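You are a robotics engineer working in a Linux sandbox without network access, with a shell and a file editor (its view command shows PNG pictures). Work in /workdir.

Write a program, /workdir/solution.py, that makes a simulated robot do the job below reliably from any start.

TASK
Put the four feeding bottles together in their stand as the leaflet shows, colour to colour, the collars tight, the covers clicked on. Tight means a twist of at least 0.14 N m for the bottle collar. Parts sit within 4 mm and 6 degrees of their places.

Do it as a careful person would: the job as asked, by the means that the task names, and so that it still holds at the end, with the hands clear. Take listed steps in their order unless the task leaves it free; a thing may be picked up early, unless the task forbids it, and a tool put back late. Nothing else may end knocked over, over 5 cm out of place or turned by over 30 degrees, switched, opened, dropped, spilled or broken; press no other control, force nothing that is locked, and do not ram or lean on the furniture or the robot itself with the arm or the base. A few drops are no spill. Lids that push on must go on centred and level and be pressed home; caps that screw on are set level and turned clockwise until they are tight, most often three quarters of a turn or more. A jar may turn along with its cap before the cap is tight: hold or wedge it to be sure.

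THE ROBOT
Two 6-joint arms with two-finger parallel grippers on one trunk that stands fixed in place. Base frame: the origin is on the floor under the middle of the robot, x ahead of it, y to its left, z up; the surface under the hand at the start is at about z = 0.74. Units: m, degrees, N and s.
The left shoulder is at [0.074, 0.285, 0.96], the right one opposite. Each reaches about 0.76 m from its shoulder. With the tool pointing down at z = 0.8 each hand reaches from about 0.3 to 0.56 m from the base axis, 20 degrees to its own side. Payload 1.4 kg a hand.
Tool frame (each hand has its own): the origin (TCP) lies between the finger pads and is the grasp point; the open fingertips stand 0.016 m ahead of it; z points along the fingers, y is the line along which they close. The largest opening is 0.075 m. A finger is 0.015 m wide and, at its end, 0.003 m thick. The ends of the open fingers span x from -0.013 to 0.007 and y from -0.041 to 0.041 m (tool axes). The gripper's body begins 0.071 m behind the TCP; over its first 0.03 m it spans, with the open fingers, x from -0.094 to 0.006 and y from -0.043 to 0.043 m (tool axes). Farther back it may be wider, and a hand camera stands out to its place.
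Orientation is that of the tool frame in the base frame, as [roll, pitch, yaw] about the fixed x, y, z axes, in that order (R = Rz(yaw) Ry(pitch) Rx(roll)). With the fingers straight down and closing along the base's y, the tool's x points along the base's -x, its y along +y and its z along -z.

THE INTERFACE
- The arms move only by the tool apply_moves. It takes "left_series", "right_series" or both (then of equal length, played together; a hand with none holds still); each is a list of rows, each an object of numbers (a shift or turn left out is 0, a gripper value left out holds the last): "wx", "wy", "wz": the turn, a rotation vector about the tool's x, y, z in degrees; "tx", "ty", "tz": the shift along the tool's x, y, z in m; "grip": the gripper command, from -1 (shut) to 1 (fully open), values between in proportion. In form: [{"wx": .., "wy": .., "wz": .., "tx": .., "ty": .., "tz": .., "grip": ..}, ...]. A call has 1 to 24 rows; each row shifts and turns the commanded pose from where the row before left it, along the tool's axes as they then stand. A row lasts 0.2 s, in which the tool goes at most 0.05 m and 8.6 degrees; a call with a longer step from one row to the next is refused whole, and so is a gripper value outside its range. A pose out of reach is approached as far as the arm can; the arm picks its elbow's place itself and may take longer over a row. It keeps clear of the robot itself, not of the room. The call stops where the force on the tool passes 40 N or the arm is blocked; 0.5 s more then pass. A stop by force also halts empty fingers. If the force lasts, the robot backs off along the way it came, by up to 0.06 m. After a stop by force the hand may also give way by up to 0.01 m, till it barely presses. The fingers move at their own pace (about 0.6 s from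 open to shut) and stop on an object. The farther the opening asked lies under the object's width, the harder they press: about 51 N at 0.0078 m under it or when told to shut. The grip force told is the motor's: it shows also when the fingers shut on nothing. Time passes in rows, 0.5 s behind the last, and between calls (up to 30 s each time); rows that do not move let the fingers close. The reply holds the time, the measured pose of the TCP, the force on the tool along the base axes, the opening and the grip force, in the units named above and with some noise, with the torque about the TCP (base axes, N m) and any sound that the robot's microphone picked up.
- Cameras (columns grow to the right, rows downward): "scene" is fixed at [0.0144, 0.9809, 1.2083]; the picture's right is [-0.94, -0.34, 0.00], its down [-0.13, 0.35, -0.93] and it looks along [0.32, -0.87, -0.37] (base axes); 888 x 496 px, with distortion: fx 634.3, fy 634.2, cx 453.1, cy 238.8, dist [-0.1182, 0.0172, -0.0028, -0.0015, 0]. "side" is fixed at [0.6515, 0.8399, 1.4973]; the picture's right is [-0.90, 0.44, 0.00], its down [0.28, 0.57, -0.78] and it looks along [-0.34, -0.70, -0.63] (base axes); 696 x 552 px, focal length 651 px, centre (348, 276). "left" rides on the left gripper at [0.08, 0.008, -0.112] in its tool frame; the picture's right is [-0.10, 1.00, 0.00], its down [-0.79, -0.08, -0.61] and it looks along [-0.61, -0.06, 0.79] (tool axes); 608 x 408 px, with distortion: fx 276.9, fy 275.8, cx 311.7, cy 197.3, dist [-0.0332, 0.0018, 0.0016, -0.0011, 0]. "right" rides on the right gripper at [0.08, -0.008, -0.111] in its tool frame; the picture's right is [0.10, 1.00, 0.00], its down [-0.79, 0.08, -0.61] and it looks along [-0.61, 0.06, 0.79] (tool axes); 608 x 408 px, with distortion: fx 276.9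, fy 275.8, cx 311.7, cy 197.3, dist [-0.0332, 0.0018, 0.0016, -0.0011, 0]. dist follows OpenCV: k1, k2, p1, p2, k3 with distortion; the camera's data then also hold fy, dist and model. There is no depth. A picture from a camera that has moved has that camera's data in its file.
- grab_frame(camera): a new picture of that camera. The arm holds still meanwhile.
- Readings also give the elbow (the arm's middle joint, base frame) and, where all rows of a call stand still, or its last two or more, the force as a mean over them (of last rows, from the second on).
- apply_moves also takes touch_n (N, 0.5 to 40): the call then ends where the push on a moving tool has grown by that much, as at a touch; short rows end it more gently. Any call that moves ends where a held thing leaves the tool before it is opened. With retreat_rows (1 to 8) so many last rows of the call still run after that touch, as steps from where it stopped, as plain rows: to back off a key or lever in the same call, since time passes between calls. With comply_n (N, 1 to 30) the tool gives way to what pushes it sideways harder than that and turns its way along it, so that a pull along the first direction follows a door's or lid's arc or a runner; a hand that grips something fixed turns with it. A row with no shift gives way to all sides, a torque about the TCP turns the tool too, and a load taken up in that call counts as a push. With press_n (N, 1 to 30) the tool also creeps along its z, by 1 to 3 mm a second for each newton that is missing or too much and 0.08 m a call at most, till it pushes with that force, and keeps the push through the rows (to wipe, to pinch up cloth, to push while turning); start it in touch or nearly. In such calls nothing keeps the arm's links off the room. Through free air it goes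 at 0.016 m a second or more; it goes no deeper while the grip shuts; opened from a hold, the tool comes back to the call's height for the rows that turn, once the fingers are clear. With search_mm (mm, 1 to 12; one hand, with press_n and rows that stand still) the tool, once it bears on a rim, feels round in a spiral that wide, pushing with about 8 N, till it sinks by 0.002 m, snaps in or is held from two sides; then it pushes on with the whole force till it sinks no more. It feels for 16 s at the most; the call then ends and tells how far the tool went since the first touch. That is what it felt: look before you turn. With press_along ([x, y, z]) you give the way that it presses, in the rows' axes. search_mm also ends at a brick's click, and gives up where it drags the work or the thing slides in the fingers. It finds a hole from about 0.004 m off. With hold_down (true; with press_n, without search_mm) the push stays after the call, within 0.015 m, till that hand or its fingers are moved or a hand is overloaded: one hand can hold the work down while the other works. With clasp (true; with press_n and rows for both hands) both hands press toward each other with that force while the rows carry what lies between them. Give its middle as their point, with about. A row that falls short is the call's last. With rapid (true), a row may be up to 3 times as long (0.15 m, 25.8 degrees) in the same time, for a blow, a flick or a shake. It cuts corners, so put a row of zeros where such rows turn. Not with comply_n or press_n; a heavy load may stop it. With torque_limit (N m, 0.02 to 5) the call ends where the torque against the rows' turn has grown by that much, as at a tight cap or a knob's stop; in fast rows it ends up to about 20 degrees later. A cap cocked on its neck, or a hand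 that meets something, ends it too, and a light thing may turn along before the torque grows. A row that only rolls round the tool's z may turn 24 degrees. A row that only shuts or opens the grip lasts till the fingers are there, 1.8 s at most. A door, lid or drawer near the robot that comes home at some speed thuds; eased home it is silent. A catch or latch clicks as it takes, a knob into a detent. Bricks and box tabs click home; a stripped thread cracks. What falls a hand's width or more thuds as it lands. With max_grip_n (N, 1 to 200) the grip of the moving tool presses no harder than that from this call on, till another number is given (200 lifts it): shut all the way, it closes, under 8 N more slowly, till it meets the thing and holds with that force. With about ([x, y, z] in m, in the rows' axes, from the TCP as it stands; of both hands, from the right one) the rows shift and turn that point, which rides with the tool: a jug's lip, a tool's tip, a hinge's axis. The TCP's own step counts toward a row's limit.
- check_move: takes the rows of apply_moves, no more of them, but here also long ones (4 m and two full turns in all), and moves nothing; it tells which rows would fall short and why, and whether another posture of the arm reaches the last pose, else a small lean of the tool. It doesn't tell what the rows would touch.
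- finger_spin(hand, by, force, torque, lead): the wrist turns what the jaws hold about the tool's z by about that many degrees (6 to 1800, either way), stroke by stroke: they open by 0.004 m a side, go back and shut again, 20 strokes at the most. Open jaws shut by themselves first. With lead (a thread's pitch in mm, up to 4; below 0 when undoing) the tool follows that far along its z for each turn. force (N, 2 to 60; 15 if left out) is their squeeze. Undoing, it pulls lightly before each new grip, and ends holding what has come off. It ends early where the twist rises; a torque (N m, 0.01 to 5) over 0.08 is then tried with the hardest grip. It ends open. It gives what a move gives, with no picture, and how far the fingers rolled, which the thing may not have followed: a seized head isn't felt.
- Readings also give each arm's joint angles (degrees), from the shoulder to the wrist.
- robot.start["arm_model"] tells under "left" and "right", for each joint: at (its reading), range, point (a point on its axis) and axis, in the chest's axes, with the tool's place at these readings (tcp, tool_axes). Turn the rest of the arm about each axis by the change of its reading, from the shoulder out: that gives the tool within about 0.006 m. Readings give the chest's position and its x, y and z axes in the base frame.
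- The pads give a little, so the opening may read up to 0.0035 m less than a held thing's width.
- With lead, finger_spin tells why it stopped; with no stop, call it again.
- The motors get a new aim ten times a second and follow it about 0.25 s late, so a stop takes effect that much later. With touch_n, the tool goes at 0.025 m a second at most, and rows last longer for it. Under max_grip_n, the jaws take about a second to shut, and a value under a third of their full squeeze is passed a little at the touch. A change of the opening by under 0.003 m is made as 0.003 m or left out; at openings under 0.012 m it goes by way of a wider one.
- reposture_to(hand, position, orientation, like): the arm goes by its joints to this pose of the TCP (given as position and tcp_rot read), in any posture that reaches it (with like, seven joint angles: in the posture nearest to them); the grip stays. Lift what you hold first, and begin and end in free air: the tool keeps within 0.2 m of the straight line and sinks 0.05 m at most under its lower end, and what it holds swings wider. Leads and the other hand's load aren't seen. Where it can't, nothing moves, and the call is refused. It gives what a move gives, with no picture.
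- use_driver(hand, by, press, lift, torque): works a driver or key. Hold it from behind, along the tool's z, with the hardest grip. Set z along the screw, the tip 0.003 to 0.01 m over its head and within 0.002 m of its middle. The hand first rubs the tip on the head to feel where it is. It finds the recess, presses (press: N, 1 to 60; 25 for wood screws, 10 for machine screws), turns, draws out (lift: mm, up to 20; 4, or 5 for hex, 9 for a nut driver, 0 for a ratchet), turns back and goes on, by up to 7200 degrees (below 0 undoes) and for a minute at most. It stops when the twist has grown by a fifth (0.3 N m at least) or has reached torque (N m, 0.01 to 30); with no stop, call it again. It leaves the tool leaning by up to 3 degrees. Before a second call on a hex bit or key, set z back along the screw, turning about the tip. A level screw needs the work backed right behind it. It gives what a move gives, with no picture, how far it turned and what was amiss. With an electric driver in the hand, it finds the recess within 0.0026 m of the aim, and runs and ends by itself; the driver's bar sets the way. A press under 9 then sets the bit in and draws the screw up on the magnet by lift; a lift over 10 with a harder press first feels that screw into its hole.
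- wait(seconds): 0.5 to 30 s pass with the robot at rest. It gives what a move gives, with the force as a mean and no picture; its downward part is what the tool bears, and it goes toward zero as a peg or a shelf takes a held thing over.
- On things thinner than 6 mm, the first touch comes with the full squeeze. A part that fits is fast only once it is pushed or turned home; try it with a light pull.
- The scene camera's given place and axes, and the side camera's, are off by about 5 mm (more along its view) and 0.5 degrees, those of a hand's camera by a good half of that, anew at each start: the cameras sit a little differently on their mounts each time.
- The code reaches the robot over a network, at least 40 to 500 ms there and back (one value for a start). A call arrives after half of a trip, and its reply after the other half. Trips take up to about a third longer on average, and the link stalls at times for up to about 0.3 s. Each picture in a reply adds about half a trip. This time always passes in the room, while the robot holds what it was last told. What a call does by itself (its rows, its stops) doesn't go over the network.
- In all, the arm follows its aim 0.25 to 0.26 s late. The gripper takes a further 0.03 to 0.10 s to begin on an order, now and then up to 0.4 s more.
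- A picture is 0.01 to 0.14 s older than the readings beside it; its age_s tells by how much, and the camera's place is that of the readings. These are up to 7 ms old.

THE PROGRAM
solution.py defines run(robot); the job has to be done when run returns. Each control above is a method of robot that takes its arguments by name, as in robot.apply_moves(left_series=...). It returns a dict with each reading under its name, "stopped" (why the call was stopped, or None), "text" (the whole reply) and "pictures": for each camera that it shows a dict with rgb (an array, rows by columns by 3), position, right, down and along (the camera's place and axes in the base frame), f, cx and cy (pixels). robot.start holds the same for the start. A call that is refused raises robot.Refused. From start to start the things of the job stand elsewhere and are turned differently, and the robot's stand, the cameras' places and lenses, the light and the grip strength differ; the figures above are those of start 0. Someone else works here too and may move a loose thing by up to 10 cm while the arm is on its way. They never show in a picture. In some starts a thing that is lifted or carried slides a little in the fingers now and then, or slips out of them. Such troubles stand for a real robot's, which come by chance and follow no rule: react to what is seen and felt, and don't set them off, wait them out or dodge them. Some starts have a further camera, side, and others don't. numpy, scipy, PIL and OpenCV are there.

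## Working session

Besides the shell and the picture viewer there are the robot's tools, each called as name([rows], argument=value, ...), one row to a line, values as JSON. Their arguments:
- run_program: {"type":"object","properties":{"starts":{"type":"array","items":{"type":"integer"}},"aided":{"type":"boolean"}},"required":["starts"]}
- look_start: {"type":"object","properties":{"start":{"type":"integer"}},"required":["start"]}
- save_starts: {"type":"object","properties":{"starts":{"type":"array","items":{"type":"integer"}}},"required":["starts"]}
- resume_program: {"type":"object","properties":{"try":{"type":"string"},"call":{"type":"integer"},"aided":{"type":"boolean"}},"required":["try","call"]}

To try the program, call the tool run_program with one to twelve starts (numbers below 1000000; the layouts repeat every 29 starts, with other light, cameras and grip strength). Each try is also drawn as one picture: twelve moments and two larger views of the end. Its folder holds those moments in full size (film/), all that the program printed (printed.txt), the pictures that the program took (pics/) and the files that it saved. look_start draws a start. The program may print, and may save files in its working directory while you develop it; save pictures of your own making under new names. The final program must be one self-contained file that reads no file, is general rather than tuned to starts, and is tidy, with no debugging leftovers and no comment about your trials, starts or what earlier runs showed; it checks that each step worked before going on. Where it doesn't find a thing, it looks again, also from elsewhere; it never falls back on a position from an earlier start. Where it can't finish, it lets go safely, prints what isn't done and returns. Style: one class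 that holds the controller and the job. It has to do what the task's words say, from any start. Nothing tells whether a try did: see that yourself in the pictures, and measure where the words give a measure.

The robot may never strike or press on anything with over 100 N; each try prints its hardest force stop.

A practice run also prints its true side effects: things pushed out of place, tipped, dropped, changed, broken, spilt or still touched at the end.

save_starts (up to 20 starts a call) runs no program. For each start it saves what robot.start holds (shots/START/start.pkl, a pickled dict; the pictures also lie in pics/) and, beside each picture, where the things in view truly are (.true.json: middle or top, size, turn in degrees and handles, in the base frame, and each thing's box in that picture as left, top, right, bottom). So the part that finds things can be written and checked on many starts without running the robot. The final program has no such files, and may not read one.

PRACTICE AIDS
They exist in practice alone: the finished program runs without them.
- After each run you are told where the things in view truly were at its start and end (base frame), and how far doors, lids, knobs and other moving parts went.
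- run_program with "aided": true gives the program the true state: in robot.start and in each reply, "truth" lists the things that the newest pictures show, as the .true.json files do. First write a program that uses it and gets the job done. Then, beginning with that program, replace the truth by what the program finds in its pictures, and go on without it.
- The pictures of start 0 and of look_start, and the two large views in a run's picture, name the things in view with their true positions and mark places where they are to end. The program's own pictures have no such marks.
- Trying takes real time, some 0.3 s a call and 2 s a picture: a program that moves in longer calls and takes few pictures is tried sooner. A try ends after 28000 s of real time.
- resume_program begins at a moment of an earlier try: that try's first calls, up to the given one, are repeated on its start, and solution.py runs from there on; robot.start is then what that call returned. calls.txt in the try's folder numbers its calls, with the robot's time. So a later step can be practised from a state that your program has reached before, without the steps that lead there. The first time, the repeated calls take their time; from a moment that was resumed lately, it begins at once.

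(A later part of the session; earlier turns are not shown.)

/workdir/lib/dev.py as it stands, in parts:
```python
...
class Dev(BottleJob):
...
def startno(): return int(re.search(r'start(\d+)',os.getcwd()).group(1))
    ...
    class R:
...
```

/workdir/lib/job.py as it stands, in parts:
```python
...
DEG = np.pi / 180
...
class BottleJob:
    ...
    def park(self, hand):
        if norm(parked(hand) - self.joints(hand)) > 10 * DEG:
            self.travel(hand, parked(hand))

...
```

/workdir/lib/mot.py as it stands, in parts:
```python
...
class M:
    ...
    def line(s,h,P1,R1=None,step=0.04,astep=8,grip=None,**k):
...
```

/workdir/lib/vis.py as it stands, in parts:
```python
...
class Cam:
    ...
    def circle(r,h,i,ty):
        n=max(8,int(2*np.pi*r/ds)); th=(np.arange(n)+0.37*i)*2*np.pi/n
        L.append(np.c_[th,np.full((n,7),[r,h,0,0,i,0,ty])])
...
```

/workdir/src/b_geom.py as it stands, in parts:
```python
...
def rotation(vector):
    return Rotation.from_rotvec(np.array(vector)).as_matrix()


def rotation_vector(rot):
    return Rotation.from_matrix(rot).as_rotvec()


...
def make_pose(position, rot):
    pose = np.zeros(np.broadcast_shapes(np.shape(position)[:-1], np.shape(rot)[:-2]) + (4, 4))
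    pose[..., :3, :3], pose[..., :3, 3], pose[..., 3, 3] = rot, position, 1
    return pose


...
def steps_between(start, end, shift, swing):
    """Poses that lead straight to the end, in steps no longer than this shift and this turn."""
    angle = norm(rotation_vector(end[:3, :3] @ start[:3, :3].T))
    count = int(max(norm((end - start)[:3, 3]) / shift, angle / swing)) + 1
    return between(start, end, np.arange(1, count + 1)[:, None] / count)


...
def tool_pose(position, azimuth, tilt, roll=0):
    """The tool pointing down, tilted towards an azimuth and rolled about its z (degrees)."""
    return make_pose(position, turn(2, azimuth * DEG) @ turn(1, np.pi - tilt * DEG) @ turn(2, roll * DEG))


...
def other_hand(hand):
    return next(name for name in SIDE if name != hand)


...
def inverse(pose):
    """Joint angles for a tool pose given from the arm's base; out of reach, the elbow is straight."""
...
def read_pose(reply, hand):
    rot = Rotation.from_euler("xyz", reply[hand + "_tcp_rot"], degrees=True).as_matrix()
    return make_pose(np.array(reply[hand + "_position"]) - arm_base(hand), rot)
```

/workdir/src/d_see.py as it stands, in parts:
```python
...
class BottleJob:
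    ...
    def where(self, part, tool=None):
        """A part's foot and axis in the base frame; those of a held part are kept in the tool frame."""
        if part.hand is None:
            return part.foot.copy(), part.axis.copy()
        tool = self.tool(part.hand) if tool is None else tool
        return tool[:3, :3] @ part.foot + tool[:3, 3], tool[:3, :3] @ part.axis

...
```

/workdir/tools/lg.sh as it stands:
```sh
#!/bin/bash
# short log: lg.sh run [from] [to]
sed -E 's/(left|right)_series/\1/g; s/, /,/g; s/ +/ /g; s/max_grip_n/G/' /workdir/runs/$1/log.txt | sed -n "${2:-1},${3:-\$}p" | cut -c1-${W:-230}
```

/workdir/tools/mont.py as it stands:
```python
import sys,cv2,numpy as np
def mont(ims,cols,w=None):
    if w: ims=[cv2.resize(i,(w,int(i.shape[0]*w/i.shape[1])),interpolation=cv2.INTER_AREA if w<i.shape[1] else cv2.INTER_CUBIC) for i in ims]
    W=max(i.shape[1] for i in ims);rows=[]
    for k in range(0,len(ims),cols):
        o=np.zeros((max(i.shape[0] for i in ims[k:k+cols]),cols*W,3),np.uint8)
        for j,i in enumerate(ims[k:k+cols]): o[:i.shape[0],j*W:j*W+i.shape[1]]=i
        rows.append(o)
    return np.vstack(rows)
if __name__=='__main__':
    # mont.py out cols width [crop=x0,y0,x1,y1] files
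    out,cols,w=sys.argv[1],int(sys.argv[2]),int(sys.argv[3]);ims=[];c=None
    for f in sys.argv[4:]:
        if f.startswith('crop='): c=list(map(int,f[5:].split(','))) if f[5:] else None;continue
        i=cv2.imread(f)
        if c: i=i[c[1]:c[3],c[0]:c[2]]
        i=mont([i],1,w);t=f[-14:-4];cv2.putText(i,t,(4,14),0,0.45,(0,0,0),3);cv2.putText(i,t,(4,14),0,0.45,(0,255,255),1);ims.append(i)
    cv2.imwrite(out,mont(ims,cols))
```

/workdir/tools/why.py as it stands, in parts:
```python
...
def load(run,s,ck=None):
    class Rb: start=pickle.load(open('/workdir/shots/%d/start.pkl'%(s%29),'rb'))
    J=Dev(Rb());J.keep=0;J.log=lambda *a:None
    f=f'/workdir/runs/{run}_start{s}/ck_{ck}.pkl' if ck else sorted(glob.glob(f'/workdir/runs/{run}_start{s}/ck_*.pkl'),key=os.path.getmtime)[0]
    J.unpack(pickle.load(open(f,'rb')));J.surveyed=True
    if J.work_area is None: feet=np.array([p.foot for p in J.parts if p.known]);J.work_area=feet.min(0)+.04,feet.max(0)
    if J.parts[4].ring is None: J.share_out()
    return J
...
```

View /workdir/v/a.jpg

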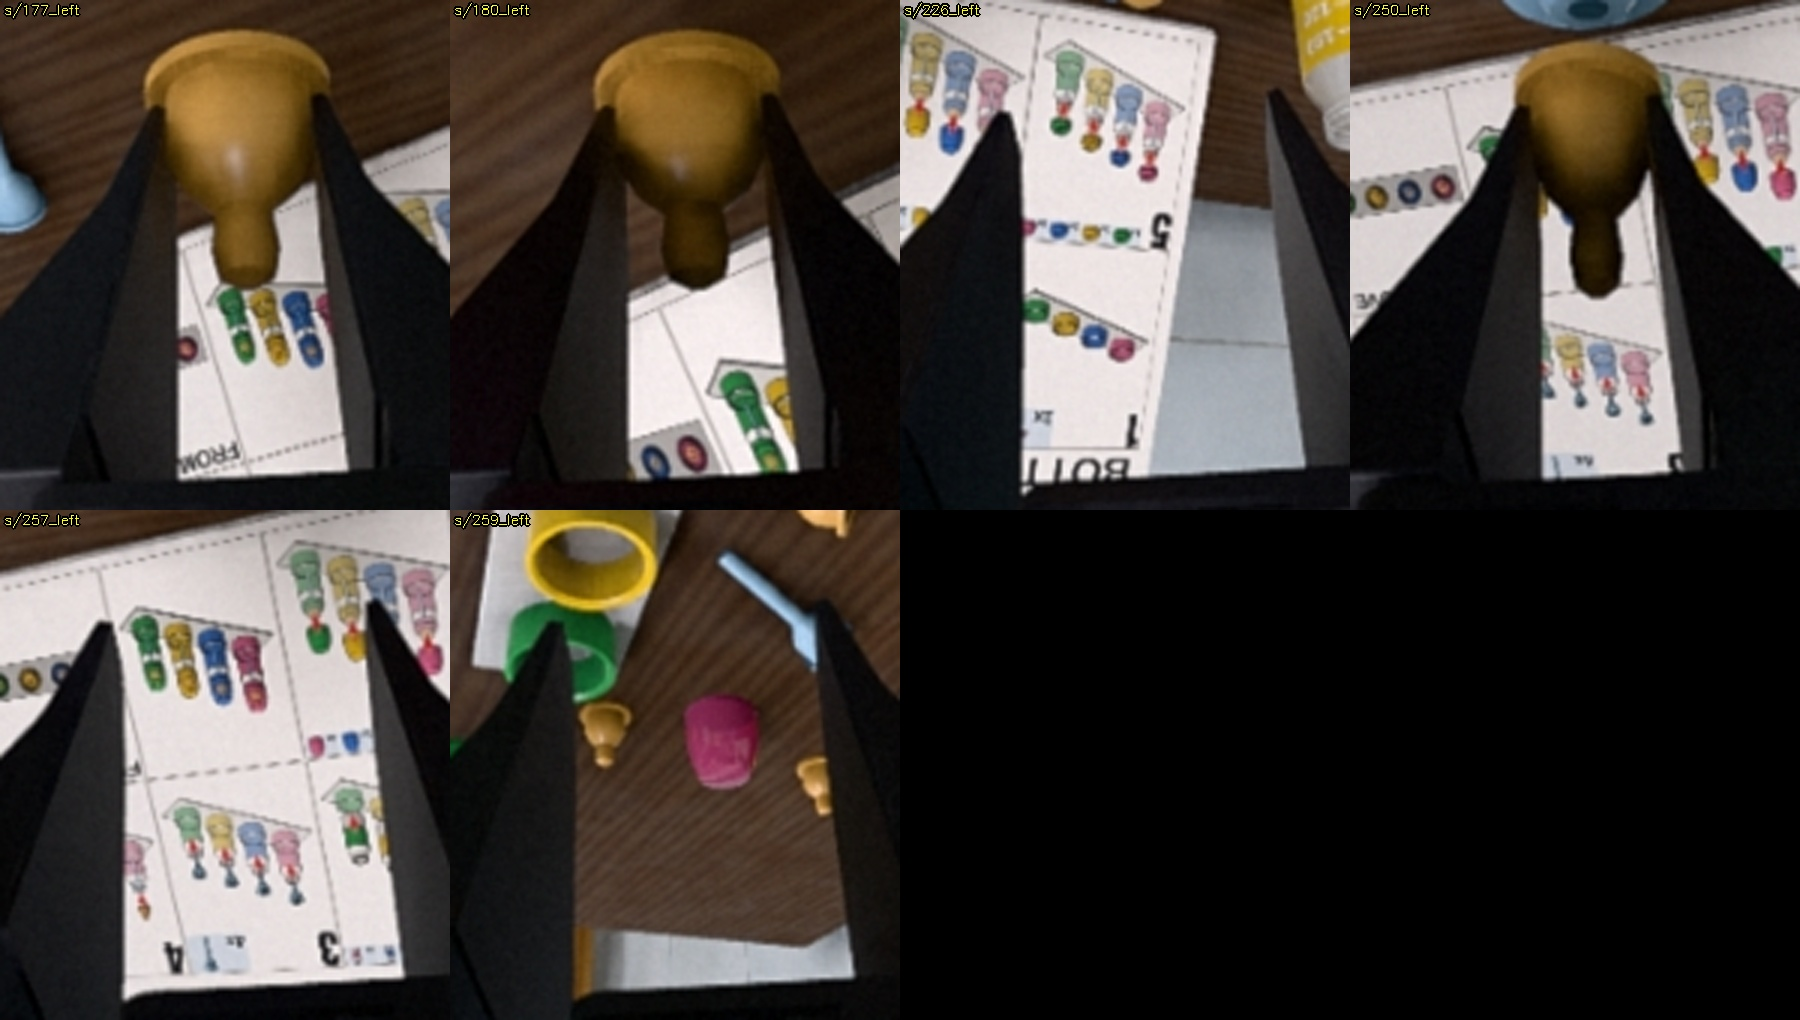

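```bash
cd /workdir; for s in 11 17; do W=170 tools/lg.sh 025_start$s | sed -n '/STEP collar/,$p' | awk '/HOLD/{n++} n>=2' | sed -n '1,/STEP/p' | cut -c1-140; echo; done; grep -h -E "LETGO col|LETGO bot" runs/025_start*/log.txt | sed -E 's/ +/ /g' | paste - - | cut -c1-170
```

```text
 HOLD collar0p [ 8.45 0.25 16.4 ] [-57.28 0.55 -81.97] m0.87 s0.76 g46.4
 #142 226.4 right=1 [0.4687,0.0955,0.9508] [-179.4,36.5,-139.3] F[0.1,-0.9,0.4] T[0.0,0.04,0.01] g46.4/24
 #143 227.7 right=3 [0.4676,0.0949,0.9171] [-179.3,35.9,-139.3] F[4.3,4.5,1.4] T[0.0,0.06,0.03] g46.4/23
 look 47 #144 right rinp88 botp95 botb94 boty98 botg95 venp33 venp100 teay92 colp97
 HOLD collar0p [ 8.71 0.25 16.15] [-57.57 0.59 -81.76] m0.97 s0.75 g46.4
 #145 229.2 right=1 [0.468,0.0955,0.916] [-179.1,36.3,-139.3] F[2.2,2.0,-1.0] T[0.02,0.02,0.04] g46.4/23
 #146 230.3 right=1 [0.4691,0.0947,0.9173] [-179.3,36.6,-139.4] F[5.5,7.8,1.4] T[-0.07,0.05,-0.05] g46.4/24
 #147 231.2 right=1 [0.4686,0.095,0.9171] [-179.3,36.6,-139.4] F[-0.8,-0.2,-0.7] T[0.02,0.0,-0.03] g46.4/24
 #148 232.1 right=1 [0.4682,0.0949,0.9173] [-179.3,36.6,-139.4] F[-0.3,0.7,-0.4] T[-0.01,0.0,-0.07] g46.4/24
 #149 233.0 right=1 [0.4691,0.0951,0.919] [-179.3,36.7,-139.4] F[-0.2,0.1,-0.1] T[0.02,0.01,0.04] g46.4/24
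 #150 234.9 right=5 [0.4706,0.0981,0.9039] [-179.4,38.0,-139.5] F[5.8,5.6,2.5] T[-0.06,0.07,0.04] g46.4/23
 #151 236.2 right=3 [0.4698,0.0973,0.8974] [-179.5,38.1,-139.4] F[-0.3,-0.5,5.0] T[-0.1,0.13,0.0] g46.4/24
 #152 237.5 right=3 [0.4671,0.0945,0.8923] [-179.2,36.3,-139.2] F[-2.2,-1.7,-0.8] T[0.02,-0.03,0.0] g46.4/24
TROUBLE collar0p RuntimeError('it does not go down on its place') ['bring','put']
 #153 238.7 wait seconds=0.5 [0.2203,0.5203,1.0186] [-179.5,10.0,-124.8] F[0.8,0.9,0.7] T[0.02,0.02,-0.03] g46.1/0 [0.4671,0.0945,0.8924] [-
 #154 239.9 wait seconds=0.5 [0.2203,0.5203,1.0186] [-179.5,10.0,-124.8] F[1.1,-0.1,0.4] T[0.03,0.0,-0.06] g46.1/0 [0.4671,0.0945,0.8924] [-
 #155 241.4 right=4 [0.4665,0.0913,0.9443] [-179.1,35.5,-139.2] F[-0.2,0.2,-0.3] T[-0.04,-0.01,0.0] g46.4/24
 look 48 #156 right botp97 botb100 boty96 botg97 venp11 venp100 teay60 colp88
 HOLD collar0p [ 8.82 0.29 15.83] [-69.19 0.54 -72.2 ] m0.89 s0.75 g46.4 SLID [-1.17 0.03 0.74] 9
 #157 245.2 right=12 [0.3124,0.2944,0.8036] [-178.9,45.6,-109.3] F[-1.2,-1.0,-0.1] T[0.02,0.02,-0.02] g46.4/24
 look 49 #158 right boty95 colp86
 HOLD collar0p [ 9.36 0.21 15.49] [-70.34 0.47 -71.08] m0.87 s0.76 g46.4
 #159 246.5 right=1 [0.3147,0.2942,0.799] [-179.0,46.5,-109.4] F[1.3,3.5,-1.7] T[-0.01,0.0,-0.01] g46.4/25
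 #160 247.6 right=2 [0.3161,0.297,0.7921] [-178.9,47.2,-109.4] F[-2.7,-7.3,1.1] T[0.02,-0.04,-0.03] g46.4/24
 look 50 #161 right boty98 colp88
 HOLD collar0p [ 9.58 0.22 15.23] [-70.57 0.5 -70.85] m0.88 s0.77 g46.4
 #162 248.9 right=1 [0.3152,0.294,0.7801] [-178.3,46.9,-108.6] F[0.8,1.8,0.1] T[-0.04,0.05,-0.02] g46.4/24
 #163 249.8 right=1 [0.3153,0.2949,0.7802] [-178.6,46.6,-108.8] F[-2.4,-5.0,0.6] T[0.03,-0.01,0.01] g46.4/24
 #164 250.7 right=1 [0.3148,0.2952,0.7809] [-178.6,46.5,-108.8] F[-0.2,-3.0,0.7] T[0.0,-0.02,0.0] g46.4/24
 #165 251.6 right=1 [0.3147,0.2949,0.7794] [-178.8,46.7,-108.9] F[0.7,1.0,-1.1] T[-0.03,-0.03,-0.01] g46.4/24
 #166 252.5 right=1 [0.3139,0.2952,0.779] [-179.2,46.8,-109.6] F[0.5,2.8,0.2] T[-0.02,-0.01,0.01] g46.4/24
 #167 253.4 right=1 [0.3141,0.2949,0.779] [-179.2,46.7,-109.6] F[1.3,1.8,-0.1] T[0.05,-0.01,0.04] g46.4/24
 #168 254.3 right=1 [0.3135,0.2941,0.779] [-178.9,46.4,-109.3] F[-0.6,1.4,-1.2] T[0.03,-0.01,0.0] g46.4/24
 #169 255.4 right=2 [0.3154,0.2973,0.7812] [-179.0,47.3,-109.4] F[-1.3,-2.3,0.8] T[-0.02,-0.02,-0.01] g46.4/24
 #170 256.7 right=3 [0.3131,0.291,0.7684] [-178.9,46.0,-109.3] F[-1.6,-3.3,5.0] T[-0.09,0.03,-0.07] g46.4/24
 #171 258.0 right=3 [0.3142,0.2961,0.7699] [-178.9,46.9,-109.1] F[-1.9,-2.9,0.7] T[0.02,-0.01,-0.02] g46.4/24
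 LETGO collar0p [-152.73 198.49 -123.09] [ -0.04 -0.17 100. ]
 #172 259.1 right=1 G=200 [0.3137,0.2959,0.7676] [-178.9,47.1,-109.1] F[-2.1,-4.2,0.7] T[0.04,0.03,0.0] g64.3/0
 #173 260.4 right=3 [0.3129,0.2935,0.8092] [-179.0,46.5,-109.1] F[0.7,0.0,-0.4] T[0.02,0.02,-0.01] g64.3/0
 look 51 #174 right boty98 colp99
CHECKPOINT 174 174
STEP collar0p ring pink setbacks 1 t 260 cpu 32 [312.57 292.91 739.81] [0. 0. 1.]

 HOLD collar0p [10.99 0.05 16.1 ] [-72.09 -0.18 -69.3 ] m0.62 s0.77 g46.3
 #144 247.2 right=1 [0.4711,0.1424,0.9575] [176.2,49.4,-143.2] F[-5.2,-5.6,-1.6] T[0.05,0.0,0.1] g46.3/21
 #145 248.2 right=1 [0.4732,0.1406,0.9577] [176.3,49.4,-143.4] F[-1.7,-1.5,0.7] T[0.03,-0.02,-0.04] g46.3/21
 #146 249.6 right=3 [0.472,0.1395,0.9288] [175.7,49.2,-143.6] F[0.1,0.4,0.3] T[0.0,0.02,0.01] g46.3/21
 look 46 #147 right botp84 botb96 boty100 botg77 venp69 venp38 teay72 colp64
 HOLD collar0p [11.08 0.12 16.31] [-72.56 -0.12 -68.81] m0.65 s0.76 g46.3
 #148 252.1 right=1 [0.4727,0.1391,0.9253] [175.6,49.5,-143.7] F[0.3,1.0,-0.7] T[0.01,-0.01,0.01] g46.3/21
 #149 253.2 right=1 [0.4725,0.1393,0.9252] [175.6,49.5,-143.7] F[-0.5,-0.4,0.2] T[-0.03,0.02,-0.02] g46.3/22
 #150 254.2 right=1 [0.4732,0.1399,0.9246] [176.0,49.8,-143.5] F[1.2,0.4,0.1] T[-0.07,0.05,0.02] g46.3/21
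 #151 255.2 right=1 [0.4726,0.139,0.9225] [175.8,49.7,-143.6] F[4.4,5.0,0.8] T[-0.09,0.02,0.0] g46.3/21
 #152 256.2 right=1 [0.4717,0.1391,0.9217] [176.0,49.5,-143.4] F[-0.9,-0.9,-1.2] T[0.03,0.01,0.0] g46.3/22
 #153 257.3 right=1 [0.4732,0.1399,0.9261] [175.9,49.8,-143.5] F[-0.2,0.0,-0.5] T[0.03,-0.03,0.02] g46.3/21
 #154 259.1 right=5 [0.4737,0.1412,0.9098] [175.6,50.6,-143.7] F[-0.2,-0.2,0.4] T[-0.02,0.04,-0.01] g46.3/21
 #155 260.5 right=3 [0.4742,0.1424,0.9044] [175.2,51.3,-144.3] F[0.9,-0.4,4.7] T[-0.02,0.02,-0.02] g46.3/22
 #156 261.9 right=3 [0.4739,0.1422,0.9067] [175.4,51.1,-144.2] F[-0.5,-2.0,0.9] T[-0.01,0.01,-0.01] g46.3/22
 LETGO collar0p [2.06 2.65 9.99] [-1.41 -1.64 99.98]
 #157 263.2 right=1 G=200 [0.4729,0.1409,0.9045] [175.3,50.3,-144.2] F[-0.6,-1.3,1.0] T[0.01,-0.02,0.01] g64.5/0
 #158 264.6 right=3 [0.473,0.1399,0.9387] [175.7,49.5,-144.1] F[-0.3,-0.1,-0.4] T[0.01,0.0,0.0] g64.5/0
 look 47 #159 right botp86 botb97 boty100 botg66 venp56 teay36 colp3
 #160 267.3 right=5 [0.4581,0.1092,0.9663] [-179.7,44.5,-105.5] F[-4.1,-2.1,-1.3] T[0.06,-0.03,-0.04] g64.5/0
 look 48 #161 right botp94 boty96 botg92 venp94 teay55 colp2
 #162 273.1 right=21 [0.2243,-0.5221,1.0202] [-179.6,10.1,125.6] F[-0.2,-0.5,0.1] T[-0.04,-0.01,0.02] g64.5/0
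 #163 277.2 left=16 [0.4614,0.1456,0.9511] [179.5,27.8,135.0] F[-1.4,0.9,-0.3] T[0.0,-0.02,0.01] g45.8/0
 look 49 #164 left rinb96 riny96 ring97 botp95 botb82 boty97 venp92 venp90 venp100 teay100 teay95 teay69 colp93 colb88 coly100 covg100
 #165 280.7 left=8 [0.4637,0.1311,0.9588] [177.1,28.3,178.4] F[0.0,1.2,-0.3] T[-0.05,0.07,-0.03] g45.8/0
 look 50 #166 left rinb96 riny89 ring96 botp87 botb100 boty97 venp100 venp100 teay82 colp95 colb100 covg89
 VERIFY collar0p [-1.69 -1.14 11.62] [20.85 17.18 96.28] m0.96 s0.88
TROUBLE collar0p RuntimeError('the collar does not sit in its place') ['bring','verify','verify']
 #167 282.9 wait seconds=0.5 [0.4634,0.1308,0.9587] [177.1,28.3,178.4] F[0.3,0.2,0.8] T[-0.03,-0.02,0.0] g45.8/0 [0.2242,-0.522,1.0201] [-17
 #168 284.2 wait seconds=0.5 [0.4634,0.1308,0.9587] [177.1,28.3,178.4] F[-0.2,-0.5,0.2] T[-0.03,0.0,0.0] g45.8/0 [0.2242,-0.522,1.0201] [-17
CHECKPOINT 168 168
STEP collar0p ring pink setbacks 1 t 284 cpu 34 [482.47 125.4 874.28] [0.21 0.17 0.96]

 LETGO bottle0p [-0.08 0.33 0.72] [ 0.23 0.06 100. ]	 LETGO collar0p [ 1.18 -0.26 1.62] [ -0.44 0.16 100. ]
 LETGO bottle0p [-0.35 -0.16 0.87] [ 0.39 -0.15 100. ]	 LETGO collar0p [-152.73 198.49 -123.09] [ -0.04 -0.17 100. ]
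 LETGO collar0p [-1.36 0.4 1.49] [ 0.28 0.01 100. ]	 LETGO bottle0p [1.13 0.51 1.41] [ -0.08 0.02 100. ]
 LETGO collar0p [3.52 0.32 7.72] [-1.18 0.09 99.99]	 LETGO bottle0p [ 0.24 -0.07 0.67] [ 0.27 0.07 100. ]
 LETGO collar0p [ 0.6 -1.02 1.77] [ -0.43 -0.07 100. ]	 LETGO bottle0p [ 0.23 -0.64 0.22] [ 0.14 0.25 100. ]
 LETGO collar0p [-0.3 -0.18 2.14] [ 0.55 -0.04 100. ]	 LETGO bottle0p [-0.36 0.29 0.6 ] [ -0.15 -0.19 100. ]
 LETGO collar0p [-0.02 -0.92 0.65] [ 0.48 0.42 100. ]	 LETGO bottle0p [0.93 0.64 0.2 ] [ -0.11 0.09 100. ]
 LETGO collar0p [2.06 2.65 9.99] [-1.41 -1.64 99.98]	 LETGO collar0p [-1.13 0.32 1.22] [ 0.15 -0.23 100. ]
 LETGO bottle0p [ 1.51 -0.53 1.64] [ -0.28 0.28 100. ]	 LETGO bottle0p [-0.87 0.46 0.29] [ 0.3 0.32 100. ]
 LETGO collar0p [-0.85 0.22 0.6 ] [ 0.65 -0.23 100. ]	 LETGO bottle0p [ 0.05 -0.62 0.7 ] [ -0.65 0.14 100. ]
 LETGO collar0p [ 1.25 -0.34 2.72] [ 0.05 0.34 100. ]	 LETGO bottle0p [-0.78 -0.01 1.13] [ 0.47 -0.12 100. ]
 LETGO collar0p [-0.91 -0.59 1.92] [ 1.19 0.46 99.99]	 LETGO bottle0p [0.7 0.37 1.07] [ -0.29 0.05 100. ]
 LETGO collar0p [ 0.84 -0.71 1.14] [ 0.82 0.27 100. ]	
```

```bash
cd /workdir; sed -n '150,156p' runs/025_start17/calls.txt | cut -c1-400; cat tools/stiff.py | cut -c1-250; cat tools/dm.py | cut -c1-200
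```

```text
150 254.2 s apply_moves
151 255.2 s apply_moves
152 256.2 s apply_moves
153 257.3 s apply_moves
154 259.1 s apply_moves
155 260.5 s apply_moves
156 261.9 s apply_moves
import sys;sys.path.insert(0,'/workdir/lib')
from devtools import *
def jac(q):
    T=forward(q)[1];N=forward(q+1e-6*np.eye(6))[1];return np.c_[N[:,:3,3]-T[:3,3],rotation_vector(N[:,:3,:3]@T[:3,:3].T)].T/1e-6
for cmd,r in pickle.load(open(sys.argv[1],'rb')):
    h='left';T=read_pose(r,h);q=inverse(T);w=np.r_[r[h+'_force'],r[h+'_torque']];tau=-jac(q).T@w
    print('%.1f'%r['time_s'],'dp',(cmd-T)[:3,3]*1e3,'F',w[:3],'dq',(inverse(cmd)-q)/DEG,'tau',tau)
import pickle,cv2,sys,glob
sys.path.insert(0,'/workdir/tools');from mont import mont
# dm.py run out cols x0 y0 x1 y1 scale idx...
run,out,cols=sys.argv[1:4];x0,y0,x1,y1=map(int,sys.argv[4:8]);s=float(sys.argv[8])
ims=[]
for i in sys.argv[9:]:
    d=pickle.load(open(run+'/d/%03d.pkl'%int(i),'rb'));im=d['pic']['rgb'][...,::-1]
    im=cv2.resize(im[y0:y1,x0:x1] if d['cam'] in('left','right') else cv2.resize(im,(x1-x0,y1-y0),interpolation=cv2.INTER_AREA),None,fx=s,fy=s,interpolation=cv2.INTER_CUBIC);cv2.putText(im,i+' '+d['ta
cv2.imwrite(out,mont(ims,int(cols)))
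```

```bash
cd /workdir; cat > solution.py <<'E'
import sys;sys.path.insert(0,'/workdir/lib')
from dev import *
def run(robot):
    J=Dev(robot);rng=np.random.default_rng(startno());R=[]
    hand='right' if startno()%2 else 'left';side=SIDE[hand]
    J.park(other_hand(hand))
    C=read_pose(J.reply,hand)
    def move(P,step,tag,extra=0):
        nonlocal C
        poses=np.concatenate([[C],steps_between(C,P,step,7*DEG)]);st=np.linalg.inv(poses[:-1])@poses[1:]
        rows=[dict(zip(("tx","ty","tz","wx","wy","wz"),r.tolist())) for r in np.c_[st[:,:3,3],rotation_vector(st[:,:3,:3])/DEG]]+[{'tx':0.}]*extra
        r=robot.apply_moves(**{hand+'_series':rows});C=P
        R.append(dict(tag=tag,poses=poses,T=read_pose(r,hand),q=r[hand+'_joint angles'],F=r[hand+'_force'],M=r[hand+'_torque'],stop=r['stopped'],t=r['time_s'],extra=extra))
    for pos,az,tilt,roll in [([.36,-.1,0.0],-15,10,0),([.42,-.3,0.0],-40,40,0),([.52,-.1,0.0],-10,50,0),([.4,-.2,0.02],-10,70,0),([.25,0,0.02],0,5,40)]:
        B=tool_pose(np.multiply(pos,[1,side,1]),az*side,tilt,roll);move(B,.04,'far',1)
        for k in range(36):
            size=rng.choice([.001,.002,.004,.008,.02]);d=rng.normal(0,size,3)*(1 if k%3 else np.array([0,0,1.5]))
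            off=np.clip((C-B)[:3,3]+d,-.025,.025)
            P=make_pose(B[:3,3]+off,rotation(rng.normal(0,size*1.5,3)*(k%4==0))@C[:3,:3]);move(P,rng.choice([.006,.025]),'small',int(rng.random()<.2))
            if k%9==8: move(C,.01,'still')
    pickle.dump(R,open('moves.pkl','wb'))
E
```

```text
(no output)
```

run_program(starts=[17,4,11], aided=true)

```text
start 17: the program ran to its end; ended at 245 s after 206 calls; force stops 0; side effects: none; picture: runs/026_start17/film.png
truly, at the start (base frame, m): bottle stand middle [0.476, 0.0, 0.758], turned -90.0 degrees; feeding bottle middle [0.482, 0.314, 0.802], turned -25.0 degrees; vent tube middle [0.412, 0.376, 0.751], turned 163.0 degrees; latex teat middle [0.356, -0.284, 0.76], turned 45.0 degrees; feeding bottle middle [0.564, 0.104, 0.802], turned 179.0 degrees; vent tube middle [0.615, 0.006, 0.751], turned -73.0 degrees; latex teat middle [0.533, -0.362, 0.76], turned -179.0 degrees; feeding bottle middle [0.638, 0.171, 0.802], turned -22.0 degrees; vent tube middle [0.576, 0.236, 0.751], turned -136.0 degrees; latex teat middle [0.274, -0.275, 0.76], turned -98.0 degrees; feeding bottle middle [0.368, 0.279, 0.802], turned 69.0 degrees; vent tube middle [0.382, 0.049, 0.755], turned -97.0 degrees; latex teat middle [0.358, -0.104, 0.76], turned 149.0 degrees; bottle collar middle [0.378, -0.472, 0.75], turned 98.0 degrees; teat cover middle [0.628, -0.5, 0.765], turned 18.0 degrees; bottle collar middle [0.62, -0.252, 0.75], turned 2.0 degrees
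truly, at the end (base frame, m): bottle stand middle [0.476, 0.0, 0.758], turned -90.0 degrees; feeding bottle middle [0.482, 0.314, 0.802], turned -25.0 degrees; vent tube middle [0.412, 0.376, 0.751], turned 163.0 degrees; latex teat middle [0.356, -0.284, 0.76], turned 45.0 degrees; feeding bottle middle [0.564, 0.104, 0.802], turned 179.0 degrees; vent tube middle [0.615, 0.006, 0.751], turned -73.0 degrees; latex teat middle [0.533, -0.362, 0.76], turned -179.0 degrees; feeding bottle middle [0.638, 0.171, 0.802], turned -22.0 degrees; vent tube middle [0.576, 0.236, 0.751], turned -136.0 degrees; latex teat middle [0.274, -0.275, 0.76], turned -98.0 degrees; feeding bottle middle [0.368, 0.279, 0.802], turned 69.0 degrees; vent tube middle [0.382, 0.049, 0.755], turned -97.0 degrees; latex teat middle [0.358, -0.104, 0.76], turned 149.0 degrees; bottle collar middle [0.378, -0.472, 0.75], turned 98.0 degrees; teat cover middle [0.628, -0.5, 0.765], turned 18.0 degrees; bottle collar middle [0.62, -0.252, 0.75], turned 2.0 degrees

start 4: the program ran to its end; ended at 201 s after 206 calls; force stops 0; side effects: none; picture: runs/026_start4/film.png
truly, at the start (base frame, m): bottle stand middle [0.475, 0.048, 0.758], turned 85.0 degrees; feeding bottle middle [0.422, 0.34, 0.802], turned 147.0 degrees; vent tube middle [0.314, 0.308, 0.755], turned -169.0 degrees; latex teat middle [0.298, -0.019, 0.76], turned 8.0 degrees; feeding bottle middle [0.638, 0.328, 0.802], turned 178.0 degrees; vent tube middle [0.584, 0.373, 0.751], turned 168.0 degrees; latex teat middle [0.356, -0.018, 0.76], turned 115.0 degrees; feeding bottle middle [0.592, 0.078, 0.802], turned -161.0 degrees; vent tube middle [0.342, 0.44, 0.751], turned 96.0 degrees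; latex teat middle [0.634, -0.043, 0.76], turned 110.0 degrees; feeding bottle middle [0.471, 0.465, 0.802], turned 157.0 degrees; vent tube middle [0.602, 0.244, 0.751], turned -141.0 degrees; latex teat middle [0.272, -0.307, 0.76], turned -76.0 degrees; bottle collar middle [0.389, -0.295, 0.75], turned -82.0 degrees; teat cover middle [0.511, -0.197, 0.765], turned -14.0 degrees; bottle collar middle [0.323, -0.128, 0.75], turned 128.0 degrees
truly, at the end (base frame, m): bottle stand middle [0.475, 0.048, 0.758], turned 85.0 degrees; feeding bottle middle [0.422, 0.34, 0.802], turned 147.0 degrees; vent tube middle [0.314, 0.308, 0.755], turned -169.0 degrees; latex teat middle [0.298, -0.019, 0.76], turned 8.0 degrees; feeding bottle middle [0.638, 0.328, 0.802], turned 178.0 degrees; vent tube middle [0.584, 0.373, 0.751], turned 168.0 degrees; latex teat middle [0.356, -0.018, 0.76], turned 115.0 degrees; feeding bottle middle [0.592, 0.078, 0.802], turned -161.0 degrees; vent tube middle [0.342, 0.44, 0.751], turned 96.0 degrees; latex teat middle [0.634, -0.043, 0.76], turned 110.0 degrees; feeding bottle middle [0.471, 0.465, 0.802], turned 157.0 degrees; vent tube middle [0.602, 0.244, 0.751], turned -141.0 degrees; latex teat middle [0.272, -0.307, 0.76], turned -76.0 degrees; bottle collar middle [0.389, -0.295, 0.75], turned -82.0 degrees; teat cover middle [0.511, -0.197, 0.765], turned -14.0 degrees; bottle collar middle [0.323, -0.128, 0.75], turned 128.0 degrees

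start 11: the program ran to its end; ended at 215 s after 206 calls; force stops 0; side effects: none; picture: runs/026_start11/film.png
truly, at the start (base frame, m): bottle stand middle [0.465, -0.042, 0.758], turned -90.0 degrees; feeding bottle middle [0.315, 0.265, 0.802], turned 161.0 degrees; vent tube middle [0.376, 0.057, 0.759], turned 8.0 degrees; latex teat middle [0.353, -0.22, 0.76], turned 50.0 degrees; feeding bottle middle [0.537, 0.216, 0.802], turned -128.0 degrees; vent tube middle [0.599, 0.083, 0.751], turned -88.0 degrees; latex teat middle [0.276, -0.181, 0.76], turned -73.0 degrees; feeding bottle middle [0.456, 0.314, 0.802], turned -38.0 degrees; vent tube middle [0.547, -0.034, 0.751], turned 49.0 degrees; latex teat middle [0.355, -0.553, 0.76], turned -44.0 degrees; feeding bottle middle [0.719, 0.177, 0.802], turned 57.0 degrees; vent tube middle [0.605, 0.021, 0.751], turned -71.0 degrees; latex teat middle [0.361, -0.442, 0.76], turned -89.0 degrees; bottle collar middle [0.299, -0.468, 0.75], turned -160.0 degrees; teat cover middle [0.68, -0.556, 0.765], turned 91.0 degrees; bottle collar middle [0.443, -0.313, 0.75], turned -44.0 degrees
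truly, at the end (base frame, m): bottle stand middle [0.465, -0.042, 0.758], turned -90.0 degrees; feeding bottle middle [0.315, 0.265, 0.802], turned 161.0 degrees; vent tube middle [0.376, 0.057, 0.759], turned 8.0 degrees; latex teat middle [0.353, -0.22, 0.76], turned 50.0 degrees; feeding bottle middle [0.537, 0.216, 0.802], turned -128.0 degrees; vent tube middle [0.599, 0.083, 0.751], turned -88.0 degrees; latex teat middle [0.276, -0.181, 0.76], turned -73.0 degrees; feeding bottle middle [0.456, 0.314, 0.802], turned -38.0 degrees; vent tube middle [0.547, -0.034, 0.751], turned 49.0 degrees; latex teat middle [0.355, -0.553, 0.76], turned -44.0 degrees; feeding bottle middle [0.719, 0.177, 0.802], turned 57.0 degrees; vent tube middle [0.605, 0.021, 0.751], turned -71.0 degrees; latex teat middle [0.361, -0.442, 0.76], turned -89.0 degrees; bottle collar middle [0.299, -0.468, 0.75], turned -160.0 degrees; teat cover middle [0.68, -0.556, 0.765], turned 91.0 degrees; bottle collar middle [0.443, -0.313, 0.75], turned -44.0 degrees
```

```bash
cd /workdir; cat > /tmp/t5.py <<'E'
import sys;sys.path.insert(0,'/workdir/lib')
from devtools import *
import matplotlib;matplotlib.use('Agg');import matplotlib.pyplot as plt
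fig,ax=plt.subplots(6,2,figsize=(18,13))
for c,s in enumerate((17,4)):
    R=pickle.load(open(f'/workdir/runs/026_start{s}/moves.pkl','rb'))[:123]
    qc=np.array([inverse(r['poses'][-1]) for r in R])/DEG;qm=np.array([inverse(r['T']) for r in R])/DEG
    d=np.diff(np.r_[qm[:1],qm],axis=0)
    for j in range(6):
        e=qm[:,j]-qc[:,j];ax[j,c].plot(e,'k-',lw=.4);ax[j,c].scatter(range(len(e)),e,c=np.where(d[:,j]>.04,'r',np.where(d[:,j]<-.04,'b','g')),s=10+40*np.minimum(np.abs(d[:,j]),1))
    print(s,[r['stop'] for r in R if r['stop']])
plt.tight_layout();plt.savefig('/workdir/v/a.jpg',dpi=95)
E
python3 /tmp/t5.py
```

```text
Traceback (most recent call last):
  File "/tmp/t5.py", line 3, in <module>
    import matplotlib;matplotlib.use('Agg');import matplotlib.pyplot as plt
    ^^^^^^^^^^^^^^^^^
ModuleNotFoundError: No module named 'matplotlib'
```

```bash
cd /workdir; cat > tools/plot.py <<'E'
import cv2,numpy as np
def plot(x,y,c=None,w=600,h=210,title='',line=False):
    im=np.full((h,w,3),255,np.uint8);x=np.asarray(x,float);y=np.asarray(y,float)
    X=(40+(x-x.min())/(np.ptp(x)+1e-9)*(w-50)).astype(int);f=lambda y_:(h-15-(y_-y.min())/(np.ptp(y)+1e-9)*(h-30)).astype(int);Y=f(y)
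    st=10**np.floor(np.log10(np.ptp(y)/2+1e-9));st*=1 if np.ptp(y)/st<8 else 2 if np.ptp(y)/st<16 else 5
    for g in np.arange(np.ceil(y.min()/st),y.max()/st)*st:
        v=int(f(np.array(g)));cv2.line(im,(35,v),(w,v),(220,220,220));cv2.putText(im,'%g'%round(g,4),(0,v+4),0,.35,(0,0,0))
    if line: cv2.polylines(im,[np.c_[X,Y].astype(np.int32)],False,(150,150,150),1,16)
    for i in range(len(x)): cv2.circle(im,(X[i],Y[i]),2,(0,0,0) if c is None else tuple(int(k) for k in c[i]),-1)
    cv2.putText(im,title+' x %.3g..%.3g'%(x.min(),x.max()),(45,11),0,.4,(0,0,0));return im
E
cat > /tmp/t5.py <<'E'
import sys;sys.path.insert(0,'/workdir/lib');sys.path.insert(0,'/workdir/tools')
from devtools import *
from plot import plot
from mont import mont
ims={}
for c,s in enumerate((17,4)):
    R=pickle.load(open(f'/workdir/runs/026_start{s}/moves.pkl','rb'))[:164]
    qc=np.array([inverse(r['poses'][-1]) for r in R])/DEG;qm=np.array([inverse(r['T']) for r in R])/DEG
    d=np.diff(np.r_[qm[:1],qm],axis=0)
    for j in range(6):
        e=qm[:,j]-qc[:,j];ims[j,c]=plot(range(len(e)),e,[(0,0,255) if k>.04 else (255,0,0) if k<-.04 else (0,170,0) for k in d[:,j]],900,title='joint %d'%j,line=True)
    print(s,[r['stop'] for r in R if r['stop']])
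cv2.imwrite('/workdir/v/a.jpg',mont([ims[k] for k in sorted(ims)],2))
E
python3 /tmp/t5.py
```

```text
17 []
4 []
```

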